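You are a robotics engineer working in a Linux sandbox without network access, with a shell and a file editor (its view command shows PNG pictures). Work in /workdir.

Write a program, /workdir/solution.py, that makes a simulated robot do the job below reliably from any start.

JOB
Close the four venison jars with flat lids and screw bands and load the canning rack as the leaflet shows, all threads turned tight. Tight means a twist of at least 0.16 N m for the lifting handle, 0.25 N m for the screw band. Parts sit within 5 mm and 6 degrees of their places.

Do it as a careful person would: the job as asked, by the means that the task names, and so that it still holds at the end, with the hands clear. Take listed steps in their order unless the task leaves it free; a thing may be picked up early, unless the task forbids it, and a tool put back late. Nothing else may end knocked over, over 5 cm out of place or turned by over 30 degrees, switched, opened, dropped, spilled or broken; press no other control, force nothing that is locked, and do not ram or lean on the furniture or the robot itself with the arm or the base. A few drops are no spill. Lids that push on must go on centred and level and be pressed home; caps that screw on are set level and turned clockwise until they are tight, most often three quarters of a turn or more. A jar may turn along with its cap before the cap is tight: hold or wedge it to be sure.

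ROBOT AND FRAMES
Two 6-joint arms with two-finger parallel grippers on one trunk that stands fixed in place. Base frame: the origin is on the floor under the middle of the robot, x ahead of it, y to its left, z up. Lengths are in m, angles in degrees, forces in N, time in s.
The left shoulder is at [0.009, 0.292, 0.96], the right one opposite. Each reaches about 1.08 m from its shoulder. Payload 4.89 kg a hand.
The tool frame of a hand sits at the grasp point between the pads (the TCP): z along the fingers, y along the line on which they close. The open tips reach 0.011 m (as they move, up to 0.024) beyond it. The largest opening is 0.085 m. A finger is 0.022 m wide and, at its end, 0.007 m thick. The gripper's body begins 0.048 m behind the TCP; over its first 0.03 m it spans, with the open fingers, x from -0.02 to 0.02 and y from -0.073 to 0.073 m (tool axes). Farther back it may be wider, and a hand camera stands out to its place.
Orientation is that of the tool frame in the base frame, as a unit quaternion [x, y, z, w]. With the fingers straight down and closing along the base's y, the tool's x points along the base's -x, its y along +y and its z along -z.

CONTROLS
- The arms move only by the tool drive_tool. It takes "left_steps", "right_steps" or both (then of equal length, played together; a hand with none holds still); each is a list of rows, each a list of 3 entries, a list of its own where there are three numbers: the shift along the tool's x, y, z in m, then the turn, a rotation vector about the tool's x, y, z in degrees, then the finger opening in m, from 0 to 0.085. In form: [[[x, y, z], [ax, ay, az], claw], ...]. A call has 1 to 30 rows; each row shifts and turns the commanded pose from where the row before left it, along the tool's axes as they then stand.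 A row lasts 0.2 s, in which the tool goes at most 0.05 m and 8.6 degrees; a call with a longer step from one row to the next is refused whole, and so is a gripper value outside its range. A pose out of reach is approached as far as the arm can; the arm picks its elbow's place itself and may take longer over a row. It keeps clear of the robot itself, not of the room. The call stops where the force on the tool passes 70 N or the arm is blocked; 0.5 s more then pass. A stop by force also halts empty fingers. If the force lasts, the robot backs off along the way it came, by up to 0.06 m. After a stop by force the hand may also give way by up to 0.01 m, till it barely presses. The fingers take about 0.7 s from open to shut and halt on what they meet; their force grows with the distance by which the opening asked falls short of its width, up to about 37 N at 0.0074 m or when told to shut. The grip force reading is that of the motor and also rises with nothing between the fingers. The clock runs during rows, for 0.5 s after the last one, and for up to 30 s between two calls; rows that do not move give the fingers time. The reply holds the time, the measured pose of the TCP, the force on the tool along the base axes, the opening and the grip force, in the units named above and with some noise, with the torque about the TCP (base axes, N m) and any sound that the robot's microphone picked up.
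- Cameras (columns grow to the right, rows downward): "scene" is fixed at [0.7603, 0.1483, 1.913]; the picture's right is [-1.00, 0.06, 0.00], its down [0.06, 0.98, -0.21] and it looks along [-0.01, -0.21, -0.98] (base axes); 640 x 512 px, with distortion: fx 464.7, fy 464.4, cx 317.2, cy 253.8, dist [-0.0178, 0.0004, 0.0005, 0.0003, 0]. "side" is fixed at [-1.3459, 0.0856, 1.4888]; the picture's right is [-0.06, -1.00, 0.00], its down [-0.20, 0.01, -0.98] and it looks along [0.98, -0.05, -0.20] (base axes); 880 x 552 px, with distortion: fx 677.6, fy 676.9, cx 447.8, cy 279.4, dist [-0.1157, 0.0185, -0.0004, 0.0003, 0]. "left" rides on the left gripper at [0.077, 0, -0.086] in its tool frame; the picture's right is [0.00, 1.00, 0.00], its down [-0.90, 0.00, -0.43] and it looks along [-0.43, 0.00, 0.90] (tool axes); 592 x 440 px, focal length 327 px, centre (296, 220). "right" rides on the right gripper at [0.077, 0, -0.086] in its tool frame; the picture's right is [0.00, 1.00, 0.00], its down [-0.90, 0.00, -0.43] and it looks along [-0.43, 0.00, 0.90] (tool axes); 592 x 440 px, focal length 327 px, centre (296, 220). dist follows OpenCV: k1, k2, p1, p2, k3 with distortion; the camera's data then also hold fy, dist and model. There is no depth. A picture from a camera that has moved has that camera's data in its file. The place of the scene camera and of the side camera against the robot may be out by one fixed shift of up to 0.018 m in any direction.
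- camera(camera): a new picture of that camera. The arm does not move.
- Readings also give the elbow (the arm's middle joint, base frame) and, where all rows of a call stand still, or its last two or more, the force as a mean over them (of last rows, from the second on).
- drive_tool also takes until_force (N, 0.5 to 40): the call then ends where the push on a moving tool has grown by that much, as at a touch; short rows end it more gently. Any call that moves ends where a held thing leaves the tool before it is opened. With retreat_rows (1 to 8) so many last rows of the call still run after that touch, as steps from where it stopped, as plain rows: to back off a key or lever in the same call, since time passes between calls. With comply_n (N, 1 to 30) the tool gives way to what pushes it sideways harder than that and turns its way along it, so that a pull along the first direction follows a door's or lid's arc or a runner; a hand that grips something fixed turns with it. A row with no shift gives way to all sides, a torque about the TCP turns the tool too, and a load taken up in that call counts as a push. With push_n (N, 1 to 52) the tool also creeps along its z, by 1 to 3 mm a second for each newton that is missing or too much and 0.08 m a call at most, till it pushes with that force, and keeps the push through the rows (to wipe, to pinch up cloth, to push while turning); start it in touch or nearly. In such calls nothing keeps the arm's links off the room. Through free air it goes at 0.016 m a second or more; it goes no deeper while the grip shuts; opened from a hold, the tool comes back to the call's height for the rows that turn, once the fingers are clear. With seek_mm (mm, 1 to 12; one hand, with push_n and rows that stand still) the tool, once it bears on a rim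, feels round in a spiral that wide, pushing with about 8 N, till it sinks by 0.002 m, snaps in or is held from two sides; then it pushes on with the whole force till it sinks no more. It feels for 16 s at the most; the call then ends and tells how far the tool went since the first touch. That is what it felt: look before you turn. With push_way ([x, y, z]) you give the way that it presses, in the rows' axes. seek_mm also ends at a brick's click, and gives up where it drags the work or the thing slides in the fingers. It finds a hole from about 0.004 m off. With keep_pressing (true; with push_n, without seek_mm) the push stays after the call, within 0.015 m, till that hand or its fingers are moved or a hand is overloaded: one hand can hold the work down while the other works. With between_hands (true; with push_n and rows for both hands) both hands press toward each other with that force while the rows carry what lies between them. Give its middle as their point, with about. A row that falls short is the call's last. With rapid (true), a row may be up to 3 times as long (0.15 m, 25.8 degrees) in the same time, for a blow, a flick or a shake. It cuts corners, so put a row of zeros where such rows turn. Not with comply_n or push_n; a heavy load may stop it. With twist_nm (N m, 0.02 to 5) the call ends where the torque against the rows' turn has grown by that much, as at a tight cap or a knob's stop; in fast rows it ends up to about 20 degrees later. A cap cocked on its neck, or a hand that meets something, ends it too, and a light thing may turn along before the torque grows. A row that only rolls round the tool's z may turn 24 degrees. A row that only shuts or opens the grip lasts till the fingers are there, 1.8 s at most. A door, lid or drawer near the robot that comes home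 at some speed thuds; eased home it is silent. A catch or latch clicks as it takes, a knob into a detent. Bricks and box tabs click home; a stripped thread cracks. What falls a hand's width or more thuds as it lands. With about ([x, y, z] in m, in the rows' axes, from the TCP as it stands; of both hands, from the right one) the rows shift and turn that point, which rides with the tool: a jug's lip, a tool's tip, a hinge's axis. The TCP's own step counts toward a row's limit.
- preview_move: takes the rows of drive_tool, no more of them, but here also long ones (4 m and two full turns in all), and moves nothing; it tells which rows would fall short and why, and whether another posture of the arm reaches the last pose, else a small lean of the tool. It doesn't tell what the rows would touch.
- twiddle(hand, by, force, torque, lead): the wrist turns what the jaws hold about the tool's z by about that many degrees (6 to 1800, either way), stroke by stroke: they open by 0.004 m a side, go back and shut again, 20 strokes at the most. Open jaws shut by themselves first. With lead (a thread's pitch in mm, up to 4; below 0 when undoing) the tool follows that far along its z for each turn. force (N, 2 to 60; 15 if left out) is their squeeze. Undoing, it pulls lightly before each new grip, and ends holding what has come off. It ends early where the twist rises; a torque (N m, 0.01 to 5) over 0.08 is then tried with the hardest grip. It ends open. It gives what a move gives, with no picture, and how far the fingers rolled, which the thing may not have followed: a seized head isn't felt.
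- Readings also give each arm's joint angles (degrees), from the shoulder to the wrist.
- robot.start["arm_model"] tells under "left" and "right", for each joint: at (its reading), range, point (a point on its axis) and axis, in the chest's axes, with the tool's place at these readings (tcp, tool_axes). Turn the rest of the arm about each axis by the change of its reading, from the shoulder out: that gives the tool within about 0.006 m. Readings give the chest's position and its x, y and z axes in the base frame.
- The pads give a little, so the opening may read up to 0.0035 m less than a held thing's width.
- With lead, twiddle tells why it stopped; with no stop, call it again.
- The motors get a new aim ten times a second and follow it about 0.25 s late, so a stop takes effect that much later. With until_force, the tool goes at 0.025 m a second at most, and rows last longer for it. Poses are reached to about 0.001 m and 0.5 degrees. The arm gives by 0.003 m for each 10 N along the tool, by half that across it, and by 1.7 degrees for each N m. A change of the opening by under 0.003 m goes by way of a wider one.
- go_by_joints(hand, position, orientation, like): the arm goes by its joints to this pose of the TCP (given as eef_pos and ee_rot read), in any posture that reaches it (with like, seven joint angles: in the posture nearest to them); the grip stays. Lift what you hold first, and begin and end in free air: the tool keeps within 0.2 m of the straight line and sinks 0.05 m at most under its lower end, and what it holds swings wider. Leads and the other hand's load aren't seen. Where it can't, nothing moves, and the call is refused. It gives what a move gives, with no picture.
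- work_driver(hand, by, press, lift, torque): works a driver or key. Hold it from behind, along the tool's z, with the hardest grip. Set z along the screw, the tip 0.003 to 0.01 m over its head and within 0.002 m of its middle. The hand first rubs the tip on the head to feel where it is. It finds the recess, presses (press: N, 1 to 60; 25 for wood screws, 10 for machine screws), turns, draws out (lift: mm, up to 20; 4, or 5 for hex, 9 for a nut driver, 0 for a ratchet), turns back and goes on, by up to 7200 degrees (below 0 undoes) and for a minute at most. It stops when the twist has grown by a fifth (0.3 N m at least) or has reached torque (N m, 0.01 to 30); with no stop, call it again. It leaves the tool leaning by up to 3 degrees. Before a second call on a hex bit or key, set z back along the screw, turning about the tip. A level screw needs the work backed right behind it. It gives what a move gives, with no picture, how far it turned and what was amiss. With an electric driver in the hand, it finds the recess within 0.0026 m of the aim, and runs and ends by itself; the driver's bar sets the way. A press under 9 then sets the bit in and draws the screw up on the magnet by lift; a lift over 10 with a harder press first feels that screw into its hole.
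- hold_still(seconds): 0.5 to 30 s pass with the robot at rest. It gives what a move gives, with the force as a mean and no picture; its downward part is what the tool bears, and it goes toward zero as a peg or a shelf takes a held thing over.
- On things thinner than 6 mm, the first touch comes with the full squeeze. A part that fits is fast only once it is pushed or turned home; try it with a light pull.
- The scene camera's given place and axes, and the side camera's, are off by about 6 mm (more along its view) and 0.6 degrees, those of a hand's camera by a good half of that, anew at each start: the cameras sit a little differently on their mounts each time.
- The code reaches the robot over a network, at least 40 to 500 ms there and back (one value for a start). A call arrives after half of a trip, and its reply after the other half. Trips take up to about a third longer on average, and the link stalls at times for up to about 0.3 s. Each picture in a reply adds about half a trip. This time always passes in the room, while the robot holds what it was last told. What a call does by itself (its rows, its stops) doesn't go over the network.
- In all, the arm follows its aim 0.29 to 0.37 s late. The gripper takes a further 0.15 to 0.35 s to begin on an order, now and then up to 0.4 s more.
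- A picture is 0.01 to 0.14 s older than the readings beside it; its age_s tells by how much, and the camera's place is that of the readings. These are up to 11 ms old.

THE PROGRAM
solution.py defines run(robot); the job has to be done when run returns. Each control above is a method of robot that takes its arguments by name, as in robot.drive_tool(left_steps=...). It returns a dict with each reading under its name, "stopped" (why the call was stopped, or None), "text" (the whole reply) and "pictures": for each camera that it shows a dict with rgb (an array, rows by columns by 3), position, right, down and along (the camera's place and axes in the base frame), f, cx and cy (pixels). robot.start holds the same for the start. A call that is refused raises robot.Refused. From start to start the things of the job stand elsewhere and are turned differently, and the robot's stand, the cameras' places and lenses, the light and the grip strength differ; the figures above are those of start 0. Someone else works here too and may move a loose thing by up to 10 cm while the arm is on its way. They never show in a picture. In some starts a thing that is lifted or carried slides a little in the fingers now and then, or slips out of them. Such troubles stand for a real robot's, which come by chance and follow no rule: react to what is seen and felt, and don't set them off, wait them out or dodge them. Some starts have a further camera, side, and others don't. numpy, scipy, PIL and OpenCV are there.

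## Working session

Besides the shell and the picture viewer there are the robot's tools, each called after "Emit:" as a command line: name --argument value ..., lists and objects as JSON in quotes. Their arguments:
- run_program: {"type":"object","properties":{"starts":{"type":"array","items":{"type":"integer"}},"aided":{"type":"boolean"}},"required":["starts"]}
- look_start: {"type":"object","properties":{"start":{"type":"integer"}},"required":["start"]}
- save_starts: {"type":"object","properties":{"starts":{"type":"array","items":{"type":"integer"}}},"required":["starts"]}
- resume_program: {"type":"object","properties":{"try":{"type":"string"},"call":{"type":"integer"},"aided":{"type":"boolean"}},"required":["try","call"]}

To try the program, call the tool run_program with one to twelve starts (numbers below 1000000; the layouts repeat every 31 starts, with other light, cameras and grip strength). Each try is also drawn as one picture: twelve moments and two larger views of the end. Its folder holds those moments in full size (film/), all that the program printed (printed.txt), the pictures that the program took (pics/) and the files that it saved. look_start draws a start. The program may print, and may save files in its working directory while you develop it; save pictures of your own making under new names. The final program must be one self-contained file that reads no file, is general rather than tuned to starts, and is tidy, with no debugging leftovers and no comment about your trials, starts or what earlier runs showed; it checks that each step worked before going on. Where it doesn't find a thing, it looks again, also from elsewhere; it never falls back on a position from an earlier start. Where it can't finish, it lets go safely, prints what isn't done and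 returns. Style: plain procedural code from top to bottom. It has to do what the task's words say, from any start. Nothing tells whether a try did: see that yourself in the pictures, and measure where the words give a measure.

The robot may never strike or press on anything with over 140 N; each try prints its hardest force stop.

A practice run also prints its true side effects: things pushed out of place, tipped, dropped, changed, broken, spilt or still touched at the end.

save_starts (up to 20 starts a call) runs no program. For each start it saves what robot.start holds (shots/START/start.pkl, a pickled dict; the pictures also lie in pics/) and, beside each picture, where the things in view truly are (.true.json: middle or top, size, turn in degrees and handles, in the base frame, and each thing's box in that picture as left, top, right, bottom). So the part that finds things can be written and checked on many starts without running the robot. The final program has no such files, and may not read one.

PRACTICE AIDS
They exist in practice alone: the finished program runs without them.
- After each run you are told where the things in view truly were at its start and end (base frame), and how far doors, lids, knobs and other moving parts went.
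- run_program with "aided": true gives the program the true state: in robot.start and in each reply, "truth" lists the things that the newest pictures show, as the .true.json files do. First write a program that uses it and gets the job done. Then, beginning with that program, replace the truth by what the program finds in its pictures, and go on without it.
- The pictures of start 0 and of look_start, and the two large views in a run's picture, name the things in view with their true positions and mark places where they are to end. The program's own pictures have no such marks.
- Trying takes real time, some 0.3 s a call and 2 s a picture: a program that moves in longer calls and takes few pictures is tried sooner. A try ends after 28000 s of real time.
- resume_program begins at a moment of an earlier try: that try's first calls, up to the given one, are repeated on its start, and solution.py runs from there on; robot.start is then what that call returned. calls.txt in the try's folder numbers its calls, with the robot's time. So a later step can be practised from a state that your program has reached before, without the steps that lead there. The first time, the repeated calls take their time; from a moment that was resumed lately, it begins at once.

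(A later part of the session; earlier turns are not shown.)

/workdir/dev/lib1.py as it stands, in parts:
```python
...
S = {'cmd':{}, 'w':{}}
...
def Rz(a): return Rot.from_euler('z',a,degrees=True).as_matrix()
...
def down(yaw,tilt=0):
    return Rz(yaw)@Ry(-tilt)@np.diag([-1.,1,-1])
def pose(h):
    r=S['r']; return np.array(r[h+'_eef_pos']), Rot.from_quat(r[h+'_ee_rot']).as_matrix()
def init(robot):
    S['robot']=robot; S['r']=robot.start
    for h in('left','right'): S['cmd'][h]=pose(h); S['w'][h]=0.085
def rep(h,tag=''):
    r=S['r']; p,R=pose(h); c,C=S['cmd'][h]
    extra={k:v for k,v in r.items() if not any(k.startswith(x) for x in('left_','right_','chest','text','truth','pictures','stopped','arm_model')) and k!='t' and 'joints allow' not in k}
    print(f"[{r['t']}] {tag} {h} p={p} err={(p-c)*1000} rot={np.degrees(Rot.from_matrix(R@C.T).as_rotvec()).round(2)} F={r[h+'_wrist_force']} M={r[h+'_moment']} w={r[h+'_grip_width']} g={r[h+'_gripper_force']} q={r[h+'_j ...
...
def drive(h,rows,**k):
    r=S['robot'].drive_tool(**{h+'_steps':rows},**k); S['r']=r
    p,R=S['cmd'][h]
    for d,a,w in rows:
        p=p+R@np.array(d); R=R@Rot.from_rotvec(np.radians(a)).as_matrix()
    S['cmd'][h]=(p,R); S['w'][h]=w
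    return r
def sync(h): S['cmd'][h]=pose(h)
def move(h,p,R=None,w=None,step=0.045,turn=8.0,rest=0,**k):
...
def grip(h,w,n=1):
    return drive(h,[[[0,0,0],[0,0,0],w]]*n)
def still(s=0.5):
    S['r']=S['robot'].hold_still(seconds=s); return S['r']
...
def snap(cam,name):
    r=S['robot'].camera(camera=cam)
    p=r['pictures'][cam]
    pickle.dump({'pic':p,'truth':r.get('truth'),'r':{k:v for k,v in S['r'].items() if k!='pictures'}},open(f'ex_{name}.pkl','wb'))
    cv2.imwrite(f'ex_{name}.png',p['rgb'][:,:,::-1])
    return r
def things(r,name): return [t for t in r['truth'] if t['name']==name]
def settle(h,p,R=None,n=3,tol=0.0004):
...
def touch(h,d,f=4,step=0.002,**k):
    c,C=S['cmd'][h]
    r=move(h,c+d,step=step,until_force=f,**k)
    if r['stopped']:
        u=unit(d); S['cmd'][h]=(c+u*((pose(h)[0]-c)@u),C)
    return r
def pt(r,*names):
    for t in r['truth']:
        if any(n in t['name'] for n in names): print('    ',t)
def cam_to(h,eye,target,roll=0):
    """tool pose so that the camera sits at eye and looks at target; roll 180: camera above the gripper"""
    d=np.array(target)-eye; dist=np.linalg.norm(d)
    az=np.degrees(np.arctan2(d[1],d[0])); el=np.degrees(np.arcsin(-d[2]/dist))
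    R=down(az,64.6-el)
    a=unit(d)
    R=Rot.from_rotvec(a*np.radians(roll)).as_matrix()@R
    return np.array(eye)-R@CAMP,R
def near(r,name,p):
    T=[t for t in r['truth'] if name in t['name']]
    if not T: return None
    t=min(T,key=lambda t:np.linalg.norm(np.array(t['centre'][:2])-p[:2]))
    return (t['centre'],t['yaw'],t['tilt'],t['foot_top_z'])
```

```bash
cd /workdir; sed -n '/^def run/,$p' runs/010_start0/solution.py; cat runs/010_start0/printed.txt | cut -c1-330; tail -5 runs/009_start0/calls.txt | cut -c1-250
```

```text
def run(robot):
    init(robot)
    h='right'
    t=np.array([0.657,-0.074,1.012]); w=0.045
    grip(h,0.072); sync(h); rep(h,'open')
    move(h,[0.657,-0.073,1.0195]); 
    drive(h,[[[0,0,0],[0,0,-20],0.072]]*14); rep(h,'back')
    grip(h,w); rep(h,'shut')
    for f in (15,25,35,45,52):
        drive(h,[[[0,0,0],[0,0,0],w]]*10,push_n=f,keep_pressing=True); rep(h,'press')
        for i in range(3):
            r=drive(h,[[[0,0,0],[0,0,3],w]]*5+[[[0,0,0],[0,0,0],w]]*2,push_n=f,keep_pressing=True,twist_nm=0.4); rep(h,'turn'); 
            r2=snap(h,'turn%d'%i); print(near(r2,'band',t),near(r2,'jar',t),near(r2,'rack',t))
            if r['stopped']: return
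[241.0] open right p=[ 0.6574 -0.073   1.0137] err=[0. 0. 0.] rot=[0. 0. 0.] F=[-1.0, 0.4, -0.2] M=[0.03, 0.0, 0.03] w=0.0731 g=0.1 q=[19.0, 27.3, 0.0, 74.7, 101.8, 90.2, 129.1] stop=None {}
[245.6] back right p=[ 0.6561 -0.0727  1.0157] err=[-0.9  0.3 -3.8] rot=[ 0.29 -0.22  0.01] F=[-0.3, 0.1, -0.1] M=[-0.02, 0.0, 0.0] w=0.0731 g=0.1 q=[19.0, 27.0, 0.0, 74.9, 102.0, 90.0, -150.9] stop=None {}
[246.9] shut right p=[ 0.6562 -0.0727  1.0167] err=[-0.8  0.3 -2.8] rot=[ 0.28 -0.33  0.01] F=[0.5, 0.5, 1.6] M=[-0.01, -0.03, 0.0] w=0.062 g=36.9 q=[19.0, 27.0, 0.0, 74.8, 101.8, 90.0, -150.9] stop=None {}
[249.7] press right p=[ 0.6563 -0.0727  1.0166] err=[-0.7  0.3 -2.9] rot=[ 0.27 -0.44  0.01] F=[-1.3, -1.2, 16.8] M=[-0.05, 0.04, 0.02] w=0.062 g=37.2 q=[19.0, 26.9, 0.0, 74.9, 102.1, 90.1, -150.9] stop=None {}
[251.9] turn right p=[ 0.657  -0.072   1.0164] err=[ 0.   1.  -3.1] rot=[ 0.35 -0.46  0.15] F=[1.3, 1.7, 15.7] M=[0.14, -0.01, 0.07] w=0.062 g=36.5 q=[19.1, 27.0, 0.0, 74.8, 102.2, 90.0, -136.0] stop=None {}
([0.658, -0.073, 1.008], -22.0, 0, [1.0, 1.016]) ([0.658, -0.073, 0.966], -63.0, 0, [0.92, 1.012]) ([0.657, -0.008, 0.938], -45.0, 0, [0.914, 0.963])
[254.3] turn right p=[ 0.6569 -0.072   1.0163] err=[-0.1  1.  -3.2] rot=[ 0.32 -0.47  0.49] F=[2.0, 1.3, 15.1] M=[-0.03, -0.04, 0.06] w=0.0618 g=36.4 q=[19.1, 27.0, 0.0, 74.9, 102.2, 90.1, -121.2] stop=None {}
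([0.658, -0.073, 1.008], -36.0, 0, [1.0, 1.016]) ([0.658, -0.073, 0.966], -78.0, 0, [0.92, 1.012]) ([0.657, -0.008, 0.938], -45.0, 0, [0.914, 0.963])
[256.6] turn right p=[ 0.6566 -0.0722  1.0161] err=[-0.4  0.8 -3.4] rot=[ 0.38 -0.78  0.34] F=[-0.3, -0.8, 12.9] M=[-0.01, -0.08, 0.04] w=0.0618 g=36.5 q=[19.1, 26.9, 0.0, 75.2, 102.6, 90.0, -106.2] stop=None {}
([0.657, -0.073, 1.008], -51.0, 0, [1.0, 1.016]) ([0.657, -0.073, 0.966], -93.0, 0, [0.92, 1.012]) ([0.657, -0.008, 0.938], -45.0, 0, [0.914, 0.963])
[259.5] press right p=[ 0.6567 -0.0721  1.0052] err=[ -0.3   0.9 -14.3] rot=[ 0.33 -0.63 -0.17] F=[0.2, -0.3, 18.8] M=[-0.04, 0.04, -0.09] w=0.0618 g=36.8 q=[19.1, 27.3, 0.0, 76.2, 103.9, 90.0, -105.7] stop=None {}
[261.7] turn right p=[ 0.6571 -0.0721  1.0006] err=[  0.1   0.9 -18.9] rot=[ 0.28 -0.63  0.47] F=[1.4, -1.1, 25.9] M=[-0.08, 0.02, 0.11] w=0.0608 g=36.9 q=[19.1, 27.6, 0.0, 76.5, 104.4, 90.1, -91.3] stop=None {}
([0.658, -0.073, 1.008], -60.0, 0, [1.0, 1.016]) ([0.658, -0.073, 0.966], -102.0, 0, [0.92, 1.012]) ([0.657, -0.008, 0.938], -45.0, 0, [0.914, 0.963])
[264.0] turn right p=[ 0.657  -0.0723  1.0004] err=[  0.    0.7 -19.1] rot=[ 0.39 -0.62  0.62] F=[0.7, 0.7, 25.7] M=[-0.11, 0.07, 0.12] w=0.0608 g=36.5 q=[19.0, 27.5, 0.0, 76.6, 104.6, 90.0, -76.4] stop=None {}
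([0.657, -0.074, 1.008], -75.0, 0, [1.0, 1.016]) ([0.657, -0.074, 0.966], -116.0, 0, [0.92, 1.012]) ([0.657, -0.008, 0.938], -45.0, 0, [0.914, 0.963])
[266.4] turn right p=[ 0.6568 -0.0723  1.0003] err=[ -0.2   0.7 -19.2] rot=[ 0.17 -0.61  0.29] F=[0.0, -1.8, 25.7] M=[-0.12, 0.07, 0.18] w=0.0608 g=37.0 q=[19.1, 27.6, 0.0, 76.5, 104.4, 90.1, -61.1] stop=None {}
([0.657, -0.074, 1.008], -90.0, 0, [1.0, 1.016]) ([0.657, -0.074, 0.966], -131.0, 0, [0.92, 1.012]) ([0.657, -0.008, 0.938], -45.0, 0, [0.914, 0.963])
[269.3] press right p=[ 0.657  -0.0722  0.9856] err=[  0.    0.8 -33.9] rot=[ 0.35 -0.47 -0.03] F=[-0.7, -1.3, 33.3] M=[-0.06, 0.2, 0.03] w=0.06 g=36.6 q=[19.0, 28.1, 0.0, 77.9, 106.3, 90.0, -60.8] stop=None {}
[272.3] turn right p=[ 0.6575 -0.072   0.9854] err=[  0.5   1.  -34.1] rot=[ 0.28 -0.63  0.46] F=[0.2, -2.5, 35.1] M=[-0.19, 0.22, 0.21] w=0.06 g=36.8 q=[19.0, 28.2, 0.0, 77.9, 106.4, 90.1, -46.3] stop=None {}
([0.657, -0.073, 1.008], -104.0, 0, [1.0, 1.016]) ([0.657, -0.073, 0.966], -144.0, 0, [0.92, 1.012]) ([0.657, -0.008, 0.938], -45.0, 0, [0.914, 0.963])
[274.6] turn right p=[ 0.6577 -0.0723  0.9854] err=[  0.7   0.7 -34.1] rot=[ 0.33 -0.57  0.53] F=[-0.5, -0.5, 34.8] M=[-0.15, 0.21, 0.21] w=0.06 g=36.6 q=[19.0, 28.2, 0.0, 77.9, 106.4, 90.1, -31.4] stop=None {}
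([0.657, -0.073, 1.008], -118.0, 0, [1.0, 1.016]) ([0.657, -0.073, 0.966], -159.0, 0, [0.92, 1.012]) ([0.657, -0.008, 0.938], -45.0, 0, [0.914, 0.963])
[276.9] turn right p=[ 0.6576 -0.0722  0.9853] err=[  0.6   0.8 -34.2] rot=[ 0.21 -0.72  0.64] F=[0.3, -2.1, 35.2] M=[-0.15, 0.24, 0.19] w=0.06 g=37.0 q=[19.1, 28.1, 0.0, 77.9, 106.5, 90.2, -16.4] stop=None {}
([0.656, -0.073, 1.008], -133.0, 0, [1.0, 1.016]) ([0.657, -0.073, 0.966], -174.0, 0, [0.92, 1.012]) ([0.657, -0.008, 0.938], -45.0, 0, [0.914, 0.963])
[279.8] press right p=[ 0.6576 -0.0721  0.9851] err=[  0.6   0.9 -34.4] rot=[ 0.42 -1.02  0.28] F=[-0.3, -0.2, 44.2] M=[-0.14, 0.26, 0.07] w=0.0603 g=36.9 q=[19.0, 28.1, 0.0, 78.2, 106.9, 90.0, -16.2] stop=None {}
[282.8] turn right p=[ 0.6579 -0.072   0.9849] err=[  0.9   1.  -34.6] rot=[ 0.41 -0.89  0.73] F=[-1.1, -0.1, 46.4] M=[-0.21, 0.12, 0.23] w=0.0603 g=36.8 q=[19.0, 28.1, 0.0, 78.1, 106.9, 90.1, -1.6] stop=None {}
([0.657, -0.073, 1.008], -148.0, 0, [1.0, 1.016]) ([0.657, -0.072, 0.966], 171.0, 0, [0.92, 1.012]) ([0.657, -0.008, 0.938], -45.0, 0, [0.914, 0.963])
[285.1] turn right p=[ 0.6584 -0.0719  0.9849] err=[  1.4   1.1 -34.6] rot=[ 0.33 -1.02  0.61] F=[1.5, -0.1, 46.9] M=[-0.24, 0.14, 0.19] w=0.0603 g=37.3 q=[19.0, 28.2, 0.0, 78.1, 106.9, 90.1, 13.5] stop=None {}
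([0.657, -0.072, 1.008], -163.0, 0, [1.0, 1.016]) ([0.657, -0.072, 0.966], 156.0, 0, [0.92, 1.012]) ([0.657, -0.008, 0.938], -45.0, 0, [0.914, 0.963])
[287.4] turn right p=[ 0.6584 -0.072   0.9848] err=[  1.4   1.  -34.7] rot=[ 0.23 -0.9   0.59] F=[-1.7, -0.7, 44.3] M=[-0.25, 0.15, 0.27] w=0.0603 g=36.5 q=[19.1, 28.2, 0.0, 77.9, 106.8, 90.3, 28.6] stop=None {}
([0.657, -0.072, 1.008], -178.0, 0, [1.0, 1.016]) ([0.657, -0.072, 0.966], 141.0, 0, [0.92, 1.012]) ([0.657, -0.008, 0.938], -45.0, 0, [0.914, 0.963])
[290.4] press right p=[ 0.6584 -0.0719  0.9847] err=[  1.4   1.1 -34.8] rot=[ 0.23 -0.9   0.24] F=[-1.5, -0.9, 52.2] M=[-0.24, 0.22, 0.07] w=0.0603 g=36.8 q=[19.0, 28.2, 0.0, 78.0, 106.8, 90.2, 28.9] stop=None {}
[293.3] turn right p=[ 0.6584 -0.0717  0.9847] err=[  1.4   1.3 -34.8] rot=[ 0.14 -0.88  0.87] F=[0.7, -3.1, 52.4] M=[-0.23, 0.24, 0.3] w=0.0603 g=36.0 q=[19.1, 28.3, 0.0, 77.9, 106.7, 90.4, 43.3] stop=None {}
([0.657, -0.072, 1.008], 167.0, 0, [1.0, 1.016]) ([0.657, -0.072, 0.966], 127.0, 0, [0.92, 1.012]) ([0.657, -0.008, 0.938], -45.0, 0, [0.914, 0.963])
[295.7] turn right p=[ 0.6584 -0.0721  0.9846] err=[  1.4   0.9 -34.9] rot=[ 0.06 -0.86  0.85] F=[3.0, -2.2, 52.8] M=[-0.24, 0.46, 0.22] w=0.0603 g=36.4 q=[19.1, 28.3, 0.0, 77.9, 106.7, 90.5, 58.5] stop=None {}
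([0.658, -0.072, 1.008], 152.0, 0, [1.0, 1.016]) ([0.658, -0.072, 0.966], 112.0, 0, [0.92, 1.012]) ([0.657, -0.008, 0.938], -45.0, 0, [0.914, 0.963])
[298.0] turn right p=[ 0.6583 -0.0721  0.9846] err=[  1.3   0.9 -34.9] rot=[ 0.03 -0.72  0.7 ] F=[-1.2, -2.7, 52.2] M=[-0.2, 0.49, 0.29] w=0.0609 g=36.9 q=[19.1, 28.4, 0.0, 77.7, 106.4, 90.4, 73.5] stop=None {}
([0.658, -0.072, 1.008], 137.0, 0, [1.0, 1.016]) ([0.658, -0.072, 0.966], 97.0, 0, [0.92, 1.012]) ([0.657, -0.008, 0.938], -45.0, 0, [0.914, 0.963])
153 232.5 s camera
154 235.8 s drive_tool
155 235.8 s camera
156 239.1 s drive_tool
157 239.2 s camera
```

```bash
cd /workdir; cat dev/lib1.py > solution.py; cat >> solution.py <<'E'
def state(h,t,name='s'):
    r2=snap(h,name); b=near(r2,'band',t); j=near(r2,'jar',t); print('      band',b,'jar',j,'rel',(b[1]-j[1]+180)%360-180,'lid',near(r2,'lid',t),near(r2,'rack',t))
def run(robot):
    init(robot)
    h='right'
    t=np.array([0.657,-0.074,1.012]); w=0.047
    grip(h,0.072); sync(h); rep(h,'open')
    move(h,[0.657,-0.073,1.06]); 
    drive(h,[[[0,0,0],[0,0,-20],w]]*14); rep(h,'back')
    settle(h,[0.6575,-0.073,1.042]); rep(h,'above'); state(h,t)
    touch(h,np.array([0,0,-0.012]),5); rep(h,'touch')
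    for f in (15,30,42,52):
        drive(h,[[[0,0,0],[0,0,0],w]]*10,push_n=f,keep_pressing=True); rep(h,'press')
        for i in range(3):
            r=drive(h,[[[0,0,0],[0,0,2],w]]*8,push_n=f,keep_pressing=True,twist_nm=0.5); rep(h,'turn')
            print('     mz',[still(0.5)[h+'_moment'][2] for k in range(4)])
            state(h,t)
            if r['stopped']: return
E
```

```text
(no output)
```

Emit:
resume_program --try "009_start0" --call 157 --aided true

```text
start 0: the program ran to its end; ended at 349 s after 83 calls; force stops 0; side effects: jar band is still touched; picture: runs/012_start0/film.png
truly, at the start (base frame, m): canning rack middle [0.657, -0.008, 0.938], turned -45.0 degrees; venison jar middle [0.461, 0.066, 0.96], turned -23.0 degrees; flat lid middle [0.928, -0.121, 0.932], turned -46.0 degrees; venison jar middle [0.559, 0.138, 0.96], turned 38.0 degrees; flat lid middle [0.987, -0.184, 0.932], turned -46.0 degrees; venison jar middle [0.477, 0.196, 0.96], turned 92.0 degrees; flat lid middle [0.864, -0.182, 0.932], turned -46.0 degrees; venison jar middle [0.647, 0.333, 0.96], turned 147.0 degrees; flat lid middle [0.924, -0.244, 0.932], turned -46.0 degrees; lifting handle middle [0.716, 0.136, 0.923], turned 43.0 degrees; screw band middle [0.728, -0.192, 0.922], turned -57.0 degrees; screw band middle [0.797, -0.249, 0.922], turned 132.0 degrees; screw band middle [0.847, -0.35, 0.922], turned -29.0 degrees; screw band middle [0.793, -0.108, 0.922], turned -28.0 degrees
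truly, at the end (base frame, m): canning rack middle [0.657, -0.008, 0.938], turned -45.0 degrees; venison jar middle [0.659, -0.071, 0.966], turned 126.0 degrees; flat lid middle [0.928, -0.121, 0.932], turned -46.0 degrees; venison jar middle [0.721, -0.009, 0.966], turned 36.0 degrees; flat lid middle [0.987, -0.184, 0.932], turned -46.0 degrees; venison jar middle [0.592, -0.008, 0.966], turned 92.0 degrees; flat lid middle [0.659, -0.071, 1.011], turned -172.0 degrees; venison jar middle [0.658, 0.056, 0.966], turned 147.0 degrees; flat lid middle [0.924, -0.244, 0.932], turned -46.0 degrees; lifting handle middle [0.716, 0.136, 0.923], turned 43.0 degrees; screw band middle [0.658, -0.071, 1.008], turned 163.0 degrees; screw band middle [0.797, -0.249, 0.922], turned 132.0 degrees; screw band middle [0.847, -0.35, 0.922], turned -29.0 degrees; screw band middle [0.793, -0.108, 0.922], turned -28.0 degrees; ribbed draining board middle [0.926, -0.183, 0.922], turned -46.0 degrees; steel mixing bowl middle [0.863, 0.226, 0.976], turned -45.0 degrees
.5 -1.2] rot=[ 0.13 -1.38  0.82] F=[1.3, 0.4, 42.8] M=[-0.23, 0.01, 0.3] w=0.0497 g=13.7 q=[19.2, 26.4, 0.0, 73.2, 100.7, 90.4, -23.5] stop=None {}
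     mz [0.12, 0.07, 0.06, 0.01]
      band ([0.659, -0.072, 1.008], -133.0, 0, [1.0, 1.016]) jar ([0.659, -0.072, 0.966], -172.0, 0, [0.92, 1.012]) rel 39.0 lid ([0.659, -0.072, 1.011], -110.0, 0, [1.009, 1.014]) ([0.657, -0.008, 0.938], -45.0, 0, [0.914, 0.963])
[318.7] turn right p=[ 0.658 -0.072  1.036] err=[-0.6  1.4 -1.2] rot=[-0.04 -1.35  0.82] F=[0.3, 0.1, 43.5] M=[-0.26, 0.07, 0.3] w=0.0497 g=12.6 q=[19.2, 26.5, 0.0, 73.0, 100.4, 90.7, -7.5] stop=None {}
     mz [0.15, 0.09, 0.09, 0.06]
      band ([0.659, -0.073, 1.008], -149.0, 0, [1.0, 1.016]) jar ([0.659, -0.073, 0.966], 172.0, 0, [0.92, 1.012]) rel 39.0 lid ([0.659, -0.073, 1.011], -126.0, 0, [1.009, 1.014]) ([0.657, -0.008, 0.938], -45.0, 0, [0.914, 0.963])
[326.0] press right p=[ 0.658  -0.072   1.0357] err=[-0.6  1.4 -1.5] rot=[-0.23 -1.51  0.24] F=[-1.4, -0.1, 51.2] M=[-0.35, 0.1, 0.01] w=0.0501 g=16.2 q=[19.3, 26.5, 0.0, 73.1, 100.6, 90.8, -6.9] stop=None {}
[329.2] turn right p=[ 0.6584 -0.0723  1.0357] err=[-0.2  1.1 -1.5] rot=[ 0.26 -1.14  0.9 ] F=[-1.3, -1.6, 51.6] M=[-0.25, 0.2, 0.34] w=0.0507 g=17.4 q=[19.1, 26.6, 0.0, 72.9, 100.3, 90.3, 8.3] stop=None {}
     mz [0.16, 0.1, 0.12, 0.05]
      band ([0.659, -0.072, 1.008], -165.0, 0, [1.0, 1.016]) jar ([0.659, -0.072, 0.966], 157.0, 0, [0.92, 1.012]) rel 38.0 lid ([0.659, -0.072, 1.011], -141.0, 0, [1.009, 1.014]) ([0.657, -0.008, 0.938], -45.0, 0, [0.914, 0.963])
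[336.9] turn right p=[ 0.6585 -0.0723  1.0356] err=[-0.1  1.1 -1.6] rot=[ 0.01 -1.23  0.95] F=[1.7, -1.5, 52.8] M=[-0.35, 0.28, 0.4] w=0.0507 g=17.5 q=[19.2, 26.6, 0.0, 72.9, 100.3, 90.6, 24.4] stop=None {}
     mz [0.21, 0.14, 0.07, 0.08]
      band ([0.659, -0.072, 1.008], 179.0, 0, [1.0, 1.016]) jar ([0.659, -0.072, 0.966], 141.0, 0, [0.92, 1.012]) rel 38.0 lid ([0.659, -0.072, 1.011], -157.0, 0, [1.009, 1.014]) ([0.657, -0.008, 0.938], -45.0, 0, [0.914, 0.963])
[344.6] turn right p=[ 0.6577 -0.0722  1.0356] err=[-0.9  1.2 -1.6] rot=[ 0.48 -1.07  0.91] F=[-1.5, -3.2, 51.7] M=[-0.07, 0.23, 0.36] w=0.0507 g=16.6 q=[19.0, 26.5, 0.0, 73.1, 100.3, 90.0, 40.2] stop=None {}
     mz [0.2, 0.13, 0.08, 0.07]
      band ([0.658, -0.071, 1.008], 163.0, 0, [1.0, 1.016]) jar ([0.659, -0.071, 0.966], 126.0, 0, [0.92, 1.012]) rel 37.0 lid ([0.659, -0.071, 1.011], -172.0, 0, [1.009, 1.014]) ([0.657, -0.008, 0.938], -45.0, 0, [0.914, 0.963])
```

```bash
cd /workdir; cat runs/012_start0/printed.txt | sed 's/ q=.*//; s/lid (.*//' | cut -c1-250
```

```text
[241.0] open right p=[ 0.6573 -0.0731  1.0138] err=[0. 0. 0.] rot=[0. 0. 0.] F=[0.3, -0.6, 0.4] M=[-0.04, 0.02, -0.01] w=0.0728 g=0.1
[245.7] back right p=[ 0.6564 -0.0725  1.0567] err=[-0.6  0.5 -3.3] rot=[ 0.29 -0.22  0.24] F=[-0.3, 0.1, -0.1] M=[-0.02, 0.0, 0.0] w=0.047 g=0.1
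settled 1 [ 0.   0.2 -0.2]
[248.3] above right p=[ 0.6575 -0.0728  1.0418] err=[-1.1  0.6 -3.4] rot=[ 0.29 -0.22  0.24] F=[-0.7, -0.3, 0.5] M=[-0.01, 0.0, -0.02] w=0.047 g=0.0
      band ([0.657, -0.073, 1.008], -7.0, 0, [1.0, 1.016]) jar ([0.657, -0.073, 0.966], -49.0, 0, [0.92, 1.012]) rel 42.0 
[250.2] touch right p=[ 0.6575 -0.0726  1.0372] err=[-1.1  0.8  0. ] rot=[ 0.29 -0.22  0.24] F=[-1.0, -0.4, 1.3] M=[0.01, 0.0, 0.01] w=0.047 g=0.1
[253.0] press right p=[ 0.6575 -0.0725  1.0368] err=[-1.1  0.9 -0.4] rot=[ 0.38 -0.57  0.24] F=[-1.3, -1.1, 15.7] M=[-0.08, 0.11, 0.0] w=0.0476 g=3.2
[255.4] turn right p=[ 0.6574 -0.0719  1.0369] err=[-1.2  1.5 -0.3] rot=[ 0.35 -0.46  0.46] F=[-0.6, -1.1, 15.0] M=[-0.04, 0.06, 0.13] w=0.0476 g=3.8
     mz [0.06, 0.05, 0.06, 0.02]
      band ([0.657, -0.072, 1.008], -23.0, 0, [1.0, 1.016]) jar ([0.657, -0.072, 0.966], -65.0, 0, [0.92, 1.012]) rel 42.0 
[262.2] turn right p=[ 0.6574 -0.0721  1.037 ] err=[-1.2  1.3 -0.2] rot=[ 0.32 -0.47  0.27] F=[0.4, -0.8, 13.9] M=[-0.02, -0.01, 0.13] w=0.0476 g=2.5
     mz [0.05, 0.03, 0.03, 0.03]
      band ([0.657, -0.072, 1.008], -39.0, 0, [1.0, 1.016]) jar ([0.657, -0.072, 0.966], -80.0, 0, [0.92, 1.012]) rel 41.0 
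[269.1] turn right p=[ 0.6577 -0.0719  1.0369] err=[-0.9  1.5 -0.3] rot=[ 0.49 -0.33  0.47] F=[-0.7, -0.6, 16.1] M=[0.0, 0.02, 0.11] w=0.0476 g=2.9
     mz [0.06, 0.05, 0.04, 0.03]
      band ([0.658, -0.072, 1.008], -54.0, 0, [1.0, 1.016]) jar ([0.658, -0.072, 0.966], -96.0, 0, [0.92, 1.012]) rel 42.0 
[276.4] press right p=[ 0.6575 -0.0719  1.0364] err=[-1.1  1.5 -0.8] rot=[ 0.32 -0.63 -0.04] F=[-0.6, 0.0, 29.1] M=[0.05, 0.07, 0.02] w=0.0491 g=7.8
[278.8] turn right p=[ 0.6574 -0.0718  1.0364] err=[-1.2  1.6 -0.8] rot=[ 0.45 -0.76  0.69] F=[-1.5, -1.9, 29.6] M=[-0.03, 0.01, 0.18] w=0.0491 g=7.7
     mz [0.15, 0.09, 0.06, 0.03]
      band ([0.658, -0.071, 1.008], -70.0, 0, [1.0, 1.016]) jar ([0.658, -0.071, 0.966], -111.0, 0, [0.92, 1.012]) rel 41.0 
[286.0] turn right p=[ 0.6577 -0.0718  1.0362] err=[-0.9  1.6 -1. ] rot=[ 0.21 -0.94  0.52] F=[0.5, 1.0, 29.2] M=[-0.02, -0.03, 0.21] w=0.0491 g=8.6
     mz [0.12, 0.06, 0.04, 0.04]
      band ([0.659, -0.072, 1.008], -86.0, 0, [1.0, 1.016]) jar ([0.659, -0.072, 0.966], -126.0, 0, [0.92, 1.012]) rel 40.0 
[292.9] turn right p=[ 0.6576 -0.072   1.0362] err=[-1.   1.4 -1. ] rot=[ 0.27 -0.95  0.75] F=[0.4, 0.1, 31.5] M=[-0.08, -0.09, 0.17] w=0.0497 g=8.9
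     mz [0.08, 0.07, 0.04, 0.0]
      band ([0.659, -0.072, 1.008], -102.0, 0, [1.0, 1.016]) jar ([0.659, -0.072, 0.966], -142.0, 0, [0.92, 1.012]) rel 40.0 
[300.2] press right p=[ 0.6575 -0.072   1.036 ] err=[-1.1  1.4 -1.2] rot=[ 0.32 -1.2   0.26] F=[-1.7, 0.3, 43.6] M=[-0.06, 0.04, -0.04] w=0.0497 g=13.2
[303.8] turn right p=[ 0.6575 -0.0719  1.036 ] err=[-1.1  1.5 -1.2] rot=[ 0.23 -1.29  0.93] F=[-2.1, -1.9, 41.0] M=[-0.15, 0.05, 0.29] w=0.0497 g=12.7
     mz [0.18, 0.11, 0.08, 0.01]
      band ([0.659, -0.072, 1.008], -117.0, 0, [1.0, 1.016]) jar ([0.659, -0.072, 0.966], -157.0, 0, [0.92, 1.012]) rel 40.0 
[311.0] turn right p=[ 0.6579 -0.0719  1.036 ] err=[-0.7  1.5 -1.2] rot=[ 0.13 -1.38  0.82] F=[1.3, 0.4, 42.8] M=[-0.23, 0.01, 0.3] w=0.0497 g=13.7
     mz [0.12, 0.07, 0.06, 0.01]
      band ([0.659, -0.072, 1.008], -133.0, 0, [1.0, 1.016]) jar ([0.659, -0.072, 0.966], -172.0, 0, [0.92, 1.012]) rel 39.0 
[318.7] turn right p=[ 0.658 -0.072  1.036] err=[-0.6  1.4 -1.2] rot=[-0.04 -1.35  0.82] F=[0.3, 0.1, 43.5] M=[-0.26, 0.07, 0.3] w=0.0497 g=12.6
     mz [0.15, 0.09, 0.09, 0.06]
      band ([0.659, -0.073, 1.008], -149.0, 0, [1.0, 1.016]) jar ([0.659, -0.073, 0.966], 172.0, 0, [0.92, 1.012]) rel 39.0 
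[326.0] press right p=[ 0.658  -0.072   1.0357] err=[-0.6  1.4 -1.5] rot=[-0.23 -1.51  0.24] F=[-1.4, -0.1, 51.2] M=[-0.35, 0.1, 0.01] w=0.0501 g=16.2
[329.2] turn right p=[ 0.6584 -0.0723  1.0357] err=[-0.2  1.1 -1.5] rot=[ 0.26 -1.14  0.9 ] F=[-1.3, -1.6, 51.6] M=[-0.25, 0.2, 0.34] w=0.0507 g=17.4
     mz [0.16, 0.1, 0.12, 0.05]
      band ([0.659, -0.072, 1.008], -165.0, 0, [1.0, 1.016]) jar ([0.659, -0.072, 0.966], 157.0, 0, [0.92, 1.012]) rel 38.0 
[336.9] turn right p=[ 0.6585 -0.0723  1.0356] err=[-0.1  1.1 -1.6] rot=[ 0.01 -1.23  0.95] F=[1.7, -1.5, 52.8] M=[-0.35, 0.28, 0.4] w=0.0507 g=17.5
     mz [0.21, 0.14, 0.07, 0.08]
      band ([0.659, -0.072, 1.008], 179.0, 0, [1.0, 1.016]) jar ([0.659, -0.072, 0.966], 141.0, 0, [0.92, 1.012]) rel 38.0 
[344.6] turn right p=[ 0.6577 -0.0722  1.0356] err=[-0.9  1.2 -1.6] rot=[ 0.48 -1.07  0.91] F=[-1.5, -3.2, 51.7] M=[-0.07, 0.23, 0.36] w=0.0507 g=16.6
     mz [0.2, 0.13, 0.08, 0.07]
      band ([0.658, -0.071, 1.008], 163.0, 0, [1.0, 1.016]) jar ([0.659, -0.071, 0.966], 126.0, 0, [0.92, 1.012]) rel 37.0 
```

```bash
cd /workdir; tail -2 runs/012_start0/calls.txt; cat dev/lib1.py > solution.py; cat >> solution.py <<'E'
def state(h,t,name='s'):
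    r2=snap(h,name); b=near(r2,'band',t); j=near(r2,'jar',t)
    if b and j: print('      band',b,'jar',j,'rel',(b[1]-j[1]+180)%360-180)
def run(robot):
    init(robot)
    h='right'; g='left'
    t=np.array([0.658,-0.072,1.012])
    if pose(h)[0][2]<1.03: grip(h,0.072)
    sync(h)
    move(h,[0.657,-0.073,1.09]); 
    R=down(90,55); p=np.array([t[0],t[1]-0.009,0.968])
    move(h,[0.657,-0.16,1.09],down(0),w=0.076); move(h,p-0.09*R[:,2]+[0,0,0.03],R); settle(h,p-0.06*R[:,2],R); rep(h,'pre')
    c,C=S['cmd'][h]; move(h,c+0.06*R[:,2],step=0.01,rest=2); rep(h,'in'); grip(h,0.0); still(); rep(h,'hold')
    move(g,[t[0],t[1],1.12],down(-70),w=0.072); settle(g,[t[0],t[1],1.05]); rep(g,'above'); state(g,t,'a')
    c,C=S['cmd'][g]; move(g,c-[0,0,0.028],step=0.01,rest=2); rep(g,'down'); grip(g,0.0); still(); rep(g,'grip');state(g,t,'b')
    snap('scene','sc')
    for i in range(14):
        r=drive(g,[[[0,0,0],[0,0,0.75],0.0]]*4); rep(g,'turn'); rep(h,'')
        print('     mz',[still(0.5)[g+'_moment'][2] for k in range(2)],[l for l in r['text'].split('\n') if 'sound' in l or 'hear' in l])
        state(g,t)
        if r['stopped']: return
E
```

```text
239 348.9 s hold_still
240 349.0 s camera
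```

Emit:
resume_program --try "009_start0" --call 157 --aided true

```text
start 0: the program ran to its end; ended at 328 s after 78 calls; force stops 0; side effects: jar is still touched; jar band is still touched; picture: runs/013_start0/film.png
truly, at the start (base frame, m): canning rack middle [0.657, -0.008, 0.938], turned -45.0 degrees; venison jar middle [0.461, 0.066, 0.96], turned -23.0 degrees; flat lid middle [0.928, -0.121, 0.932], turned -46.0 degrees; venison jar middle [0.559, 0.138, 0.96], turned 38.0 degrees; flat lid middle [0.987, -0.184, 0.932], turned -46.0 degrees; venison jar middle [0.477, 0.196, 0.96], turned 92.0 degrees; flat lid middle [0.864, -0.182, 0.932], turned -46.0 degrees; venison jar middle [0.647, 0.333, 0.96], turned 147.0 degrees; flat lid middle [0.924, -0.244, 0.932], turned -46.0 degrees; lifting handle middle [0.716, 0.136, 0.923], turned 43.0 degrees; screw band middle [0.728, -0.192, 0.922], turned -57.0 degrees; screw band middle [0.797, -0.249, 0.922], turned 132.0 degrees; screw band middle [0.847, -0.35, 0.922], turned -29.0 degrees; screw band middle [0.793, -0.108, 0.922], turned -28.0 degrees
truly, at the end (base frame, m): canning rack middle [0.657, -0.008, 0.938], turned -45.0 degrees; venison jar middle [0.657, -0.075, 0.966], turned -56.0 degrees; flat lid middle [0.928, -0.121, 0.932], turned -46.0 degrees; venison jar middle [0.721, -0.009, 0.966], turned 36.0 degrees; flat lid middle [0.987, -0.184, 0.932], turned -46.0 degrees; venison jar middle [0.592, -0.009, 0.966], turned 92.0 degrees; flat lid middle [0.657, -0.075, 1.011], turned 5.0 degrees; venison jar middle [0.658, 0.056, 0.966], turned 147.0 degrees; flat lid middle [0.924, -0.244, 0.932], turned -46.0 degrees; lifting handle middle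 [0.716, 0.136, 0.923], turned 43.0 degrees; screw band middle [0.657, -0.075, 1.008], turned -23.0 degrees; screw band middle [0.797, -0.249, 0.922], turned 132.0 degrees; screw band middle [0.847, -0.35, 0.922], turned -29.0 degrees; screw band middle [0.793, -0.108, 0.922], turned -28.0 degrees; ribbed draining board middle [0.926, -0.183, 0.922], turned -46.0 degrees; steel mixing bowl middle [0.863, 0.226, 0.976], turned -45.0 degrees
88] w=0.0595 g=35.1 q=[0.4, 25.7, 0.0, 102.2, 130.8, 34.9, -86.7] stop=None {}
     mz [0.74, 0.82] []
      band ([0.658, -0.074, 1.008], -19.0, 0, [1.0, 1.016]) jar ([0.658, -0.073, 0.966], -53.0, 0, [0.92, 1.012]) rel 34.0
[313.6] turn left p=[ 0.6582 -0.0708  1.0221] err=[ 0.9  0.3 -0. ] rot=[-0.25 -0.05  1.8 ] F=[4.7, -1.0, -0.1] M=[-0.02, -0.22, 0.98] w=0.0613 g=34.4 q=[29.4, 39.5, 0.0, 54.1, 93.7, 89.9, -71.8] stop=None {}
[313.6]  right p=[ 0.6574 -0.0825  0.9683] err=[-0.9    -0.1526 -2.4438] rot=[ 0.2  -0.09 -1.42] F=[-3.8, 1.8, 0.4] M=[-0.05, -0.05, -0.91] w=0.059 g=34.1 q=[0.5, 25.7, 0.0, 102.3, 130.8, 34.9, -86.6] stop=None {}
     mz [0.74, 0.94] []
      band ([0.658, -0.074, 1.008], -21.0, 0, [1.0, 1.016]) jar ([0.658, -0.074, 0.966], -56.0, 0, [0.92, 1.012]) rel 35.0
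[317.4] turn left p=[ 0.6581 -0.0712  1.0219] err=[ 0.8 -0.1 -0.2] rot=[-0.18 -0.14  2.03] F=[4.7, -1.5, 1.4] M=[-0.01, -0.05, 1.1] w=0.0613 g=34.9 q=[29.4, 39.5, 0.0, 54.1, 93.8, 90.0, -74.6] stop=None {}
[317.4]  right p=[ 0.6574 -0.0826  0.9684] err=[-0.9    -0.2526 -2.3438] rot=[ 0.2  -0.15 -1.63] F=[-4.8, 1.7, 0.8] M=[-0.11, -0.11, -1.03] w=0.0586 g=33.3 q=[0.5, 25.7, 0.0, 102.5, 131.4, 34.9, -86.2] stop=None {}
     mz [1.16, 0.93] []
      band ([0.657, -0.075, 1.008], -23.0, 0, [1.0, 1.016]) jar ([0.658, -0.075, 0.966], -57.0, 0, [0.92, 1.012]) rel 34.0
[321.4] turn left p=[ 0.6583 -0.0699  1.0221] err=[ 1.   1.2 -0. ] rot=[-0.21 -0.29  1.91] F=[6.0, -1.4, -0.1] M=[-0.05, -0.06, 1.04] w=0.0617 g=36.1 q=[29.3, 39.3, 0.0, 54.4, 94.0, 90.0, -77.8] stop=None {}
[321.4]  right p=[ 0.6571 -0.0826  0.9684] err=[-1.2    -0.2526 -2.3438] rot=[ 0.2  -0.23 -1.49] F=[-5.9, 1.1, -0.1] M=[-0.07, -0.19, -0.94] w=0.0586 g=33.8 q=[0.5, 25.7, 0.0, 102.5, 131.2, 34.8, -86.6] stop=None {}
     mz [1.02, 0.87] []
      band ([0.657, -0.075, 1.008], -24.0, 0, [1.0, 1.016]) jar ([0.657, -0.074, 0.966], -57.0, 0, [0.92, 1.012]) rel 33.0
[325.2] turn left p=[ 0.6586 -0.0703  1.022 ] err=[ 1.3  0.8 -0.1] rot=[-0.03 -0.16  1.38] F=[5.0, 0.0, 0.2] M=[-0.07, -0.17, 0.8] w=0.0619 g=37.3 q=[29.3, 39.6, 0.0, 53.9, 93.6, 90.0, -81.3] stop=None {}
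[325.2]  right p=[ 0.6571 -0.0827  0.9684] err=[-1.2    -0.3526 -2.3438] rot=[ 0.31 -0.13 -1.16] F=[-5.9, -0.5, 0.5] M=[0.05, -0.08, -0.77] w=0.0586 g=33.7 q=[0.4, 25.7, 0.0, 102.2, 130.3, 34.7, -87.2] stop=None {}
     mz [0.49, 0.7] []
      band ([0.657, -0.075, 1.008], -23.0, 0, [1.0, 1.016]) jar ([0.657, -0.075, 0.966], -56.0, 0, [0.92, 1.012]) rel 33.0
```

```bash
cd /workdir; cat runs/013_start0/printed.txt | sed 's/ q=.*//; s/lid (.*//' | grep -v '^\[.*\]  right' | cut -c1-250
```

```text
settled 2 [ 0.8    -0.6509 -0.7146]
[254.2] pre right p=[ 0.6588 -0.1308  1.0017] err=[ 0.5     0.6965 -3.4583] rot=[ 0.23 -0.07  0.14] F=[0.6, -0.5, -0.9] M=[0.01, 0.01, -0.02] w=0.077 g=0.1
[256.5] in right p=[ 0.6579 -0.0828  0.968 ] err=[-0.4    -0.4526 -2.7438] rot=[ 0.23 -0.07  0.14] F=[-0.5, -0.8, 0.9] M=[0.01, -0.01, 0.02] w=0.077 g=0.0
[259.9] hold right p=[ 0.658  -0.0828  0.9681] err=[-0.3    -0.4526 -2.6438] rot=[ 0.31 -0.07  0.14] F=[0.8, 0.9, 0.1] M=[-0.01, -0.01, 0.03] w=0.0595 g=36.7
settled 2 [-1.1  0.3 -0.9]
[267.6] above left p=[ 0.6569 -0.0717  1.0491] err=[-0.4 -0.6 -1. ] rot=[-0.03  0.16  0.11] F=[-0.6, 0.6, 0.3] M=[-0.01, 0.0, 0.01] w=0.0721 g=0.2
      band ([0.658, -0.073, 1.008], -7.0, 0, [1.0, 1.016]) jar ([0.658, -0.073, 0.966], -49.0, 0, [0.92, 1.012]) rel 42.0
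[269.5] down left p=[ 0.6571 -0.071   1.022 ] err=[-0.2  0.1 -0.1] rot=[-0.03  0.16  0.11] F=[0.3, 0.1, 0.6] M=[-0.02, 0.0, 0.03] w=0.0721 g=0.2
[272.6] grip left p=[ 0.6571 -0.0709  1.0223] err=[-0.2  0.2  0.2] rot=[-0.03  0.16 -0.05] F=[-0.5, -0.5, 3.2] M=[-0.04, -0.02, 0.09] w=0.0618 g=36.8
      band ([0.658, -0.073, 1.008], -7.0, 0, [1.0, 1.016]) jar ([0.658, -0.073, 0.966], -49.0, 0, [0.92, 1.012]) rel 42.0
[274.5] turn left p=[ 0.6573 -0.0709  1.0223] err=[-0.   0.2  0.2] rot=[-0.09  0.07  0.57] F=[-0.1, -0.4, 3.8] M=[0.06, -0.01, 0.37] w=0.0618 g=36.7
     mz [0.29, 0.21] []
      band ([0.658, -0.073, 1.008], -10.0, 0, [1.0, 1.016]) jar ([0.658, -0.073, 0.966], -50.0, 0, [0.92, 1.012]) rel 40.0
[278.4] turn left p=[ 0.6574 -0.071   1.0223] err=[0.1 0.1 0.2] rot=[-0.09  0.07  1.37] F=[-0.1, -0.8, 4.3] M=[0.02, -0.12, 0.63] w=0.0618 g=37.2
     mz [0.59, 0.59] []
      band ([0.658, -0.073, 1.008], -12.0, 0, [1.0, 1.016]) jar ([0.658, -0.073, 0.966], -50.0, 0, [0.92, 1.012]) rel 38.0
[282.2] turn left p=[ 0.6576 -0.0707  1.0222] err=[0.3 0.4 0.1] rot=[-0.16 -0.02  1.66] F=[-0.3, 0.7, 2.8] M=[0.01, -0.06, 0.79] w=0.0623 g=36.9
     mz [0.68, 0.56] []
      band ([0.658, -0.073, 1.008], -13.0, 0, [1.0, 1.016]) jar ([0.658, -0.073, 0.966], -50.0, 0, [0.92, 1.012]) rel 37.0
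[286.2] turn left p=[ 0.658  -0.0706  1.022 ] err=[ 0.7  0.5 -0.1] rot=[-0.16 -0.01  1.41] F=[0.4, 0.1, 0.3] M=[0.02, -0.03, 0.7] w=0.0623 g=37.1
     mz [0.65, 0.41] []
      band ([0.658, -0.073, 1.008], -14.0, 0, [1.0, 1.016]) jar ([0.658, -0.073, 0.966], -50.0, 0, [0.92, 1.012]) rel 36.0
[290.1] turn left p=[ 0.6579 -0.071   1.022 ] err=[ 0.6  0.1 -0.1] rot=[-0.08 -0.08  1.  ] F=[0.3, 1.1, -1.2] M=[0.04, -0.01, 0.58] w=0.0623 g=36.6
     mz [0.44, 0.44] []
      band ([0.658, -0.073, 1.008], -14.0, 0, [1.0, 1.016]) jar ([0.658, -0.073, 0.966], -50.0, 0, [0.92, 1.012]) rel 36.0
[294.1] turn left p=[ 0.6579 -0.0708  1.0219] err=[ 0.6  0.3 -0.2] rot=[-0.08 -0.08  0.75] F=[0.9, 0.2, 1.0] M=[0.01, 0.03, 0.43] w=0.0613 g=37.0
     mz [0.4, 0.38] []
      band ([0.658, -0.073, 1.008], -14.0, 0, [1.0, 1.016]) jar ([0.658, -0.073, 0.966], -50.0, 0, [0.92, 1.012]) rel 36.0
[298.0] turn left p=[ 0.6581 -0.0707  1.022 ] err=[ 0.8  0.4 -0.1] rot=[-0.08 -0.24  0.35] F=[0.0, -0.4, 0.5] M=[-0.03, -0.07, 0.36] w=0.0612 g=34.6
     mz [0.2, 0.32] []
      band ([0.658, -0.073, 1.008], -14.0, 0, [1.0, 1.016]) jar ([0.658, -0.073, 0.966], -50.0, 0, [0.92, 1.012]) rel 36.0
[301.9] turn left p=[ 0.6579 -0.0703  1.022 ] err=[ 0.6  0.8 -0.1] rot=[-0.09 -0.24  1.41] F=[3.6, -0.3, 1.1] M=[0.02, -0.01, 0.66] w=0.0609 g=34.4
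     mz [0.7, 0.42] []
      band ([0.658, -0.073, 1.008], -15.0, 0, [1.0, 1.016]) jar ([0.658, -0.073, 0.966], -50.0, 0, [0.92, 1.012]) rel 35.0
[305.8] turn left p=[ 0.6584 -0.0703  1.0222] err=[1.1 0.8 0.1] rot=[-0.17 -0.15  1.81] F=[0.8, -0.1, 1.3] M=[0.01, 0.1, 0.92] w=0.0609 g=34.6
     mz [0.88, 0.67] []
      band ([0.658, -0.073, 1.008], -16.0, 0, [1.0, 1.016]) jar ([0.658, -0.073, 0.966], -51.0, 0, [0.92, 1.012]) rel 35.0
[309.7] turn left p=[ 0.6584 -0.0705  1.0222] err=[1.1 0.6 0.1] rot=[-0.09 -0.07  1.56] F=[2.3, -0.4, 0.6] M=[0.01, 0.05, 0.92] w=0.0609 g=34.9
     mz [0.74, 0.82] []
      band ([0.658, -0.074, 1.008], -19.0, 0, [1.0, 1.016]) jar ([0.658, -0.073, 0.966], -53.0, 0, [0.92, 1.012]) rel 34.0
[313.6] turn left p=[ 0.6582 -0.0708  1.0221] err=[ 0.9  0.3 -0. ] rot=[-0.25 -0.05  1.8 ] F=[4.7, -1.0, -0.1] M=[-0.02, -0.22, 0.98] w=0.0613 g=34.4
     mz [0.74, 0.94] []
      band ([0.658, -0.074, 1.008], -21.0, 0, [1.0, 1.016]) jar ([0.658, -0.074, 0.966], -56.0, 0, [0.92, 1.012]) rel 35.0
[317.4] turn left p=[ 0.6581 -0.0712  1.0219] err=[ 0.8 -0.1 -0.2] rot=[-0.18 -0.14  2.03] F=[4.7, -1.5, 1.4] M=[-0.01, -0.05, 1.1] w=0.0613 g=34.9
     mz [1.16, 0.93] []
      band ([0.657, -0.075, 1.008], -23.0, 0, [1.0, 1.016]) jar ([0.658, -0.075, 0.966], -57.0, 0, [0.92, 1.012]) rel 34.0
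[321.4] turn left p=[ 0.6583 -0.0699  1.0221] err=[ 1.   1.2 -0. ] rot=[-0.21 -0.29  1.91] F=[6.0, -1.4, -0.1] M=[-0.05, -0.06, 1.04] w=0.0617 g=36.1
     mz [1.02, 0.87] []
      band ([0.657, -0.075, 1.008], -24.0, 0, [1.0, 1.016]) jar ([0.657, -0.074, 0.966], -57.0, 0, [0.92, 1.012]) rel 33.0
[325.2] turn left p=[ 0.6586 -0.0703  1.022 ] err=[ 1.3  0.8 -0.1] rot=[-0.03 -0.16  1.38] F=[5.0, 0.0, 0.2] M=[-0.07, -0.17, 0.8] w=0.0619 g=37.3
     mz [0.49, 0.7] []
      band ([0.657, -0.075, 1.008], -23.0, 0, [1.0, 1.016]) jar ([0.657, -0.075, 0.966], -56.0, 0, [0.92, 1.012]) rel 33.0
```

View /workdir/runs/013_start0/film.png

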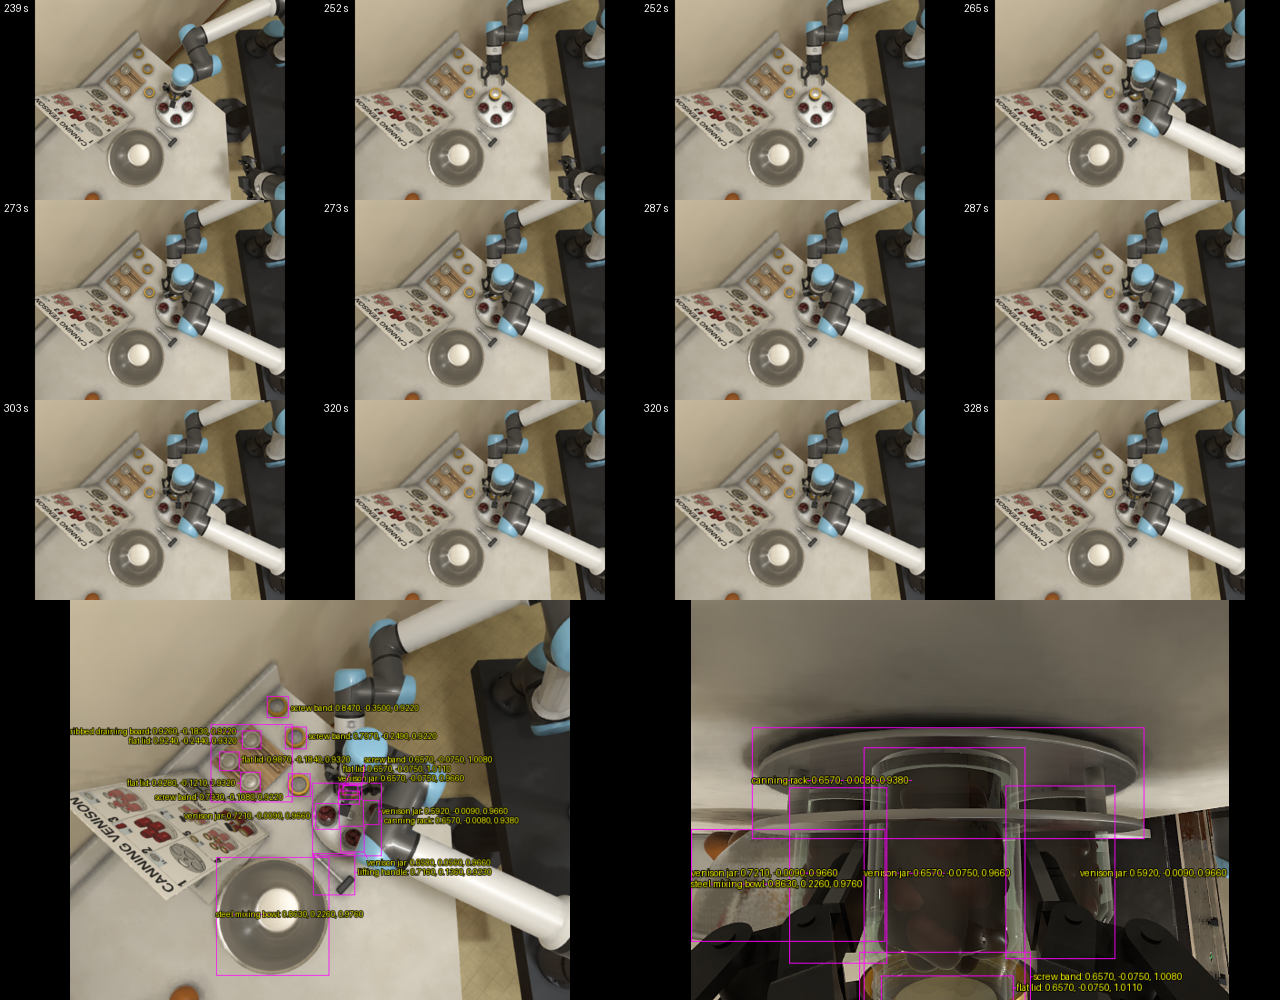

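```bash
cd /workdir; cat dev/lib1.py > solution.py; cat >> solution.py <<'E'
def run(robot):
    init(robot)
    h='left'
    r=snap('scene','sc'); H=things(r,'lifting handle')[0]; print(H); K=things(r,'canning rack')[0]; print(K)
    c=np.array(H['centre']); az=H['yaw']-90; u=np.array([np.cos(np.radians(az)),np.sin(np.radians(az)),0])
    T=c-0.051*u
    p0=pose(h)[0]; move(h,[p0[0],p0[1],1.15],w=0.085)
    R0=down(az,45); R=R0@Rz(180)
    low=(0.0198+0.011)*0.7071
    p=T-0.006*u; p[2]=0.9165+low
    move(h,p-0.16*R[:,2]+[0,0,0.03],R0); rep(h,'a')
    drive(h,[[[0,0,0],[0,0,-20],0.08]]*9); rep(h,'rolled')
    settle(h,p-0.06*R[:,2],R); rep(h,'pre'); snap(h,'h0')
    settle(h,p+[0,0,0.015],R); snap(h,'h1')
    c0,C=S['cmd'][h]; move(h,c0-[0,0,0.015],step=0.005,rest=2); rep(h,'down')
    grip(h,0.0); rep(h,'grip'); r=snap(h,'h2'); pt(r,'handle')
    c0,C=S['cmd'][h]; move(h,c0+[0,0,0.2],step=0.03); rep(h,'up'); r=snap(h,'h3'); pt(r,'handle')
    drive(h,[[[0,0,0],[0,0,15],0.0]]*12); rep(h,'rolled'); r=snap(h,'h4'); pt(r,'handle')
    k=np.array(K['centre']); k[2]=1.15
    settle(h,k-0.006*u); r=snap(h,'h5'); pt(r,'handle'); rep(h)
    q,Q=cam_to('right',k+[-0.09,-0.13,0.0],k-[0,0,0.1]); move('right',q,Q,rest=2); rep('right'); r=snap('right','h6'); pt(r,'handle')
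    k[2]=1.098
    settle(h,k-0.006*u); r=snap(h,'h7'); pt(r,'handle'); rep(h)
    q,Q=cam_to('right',k+[-0.09,-0.09,-0.02],k-[0,0,0.12]); move('right',q,Q,rest=2); rep('right'); r=snap('right','h8'); pt(r,'handle')
E
```

```text
(no output)
```

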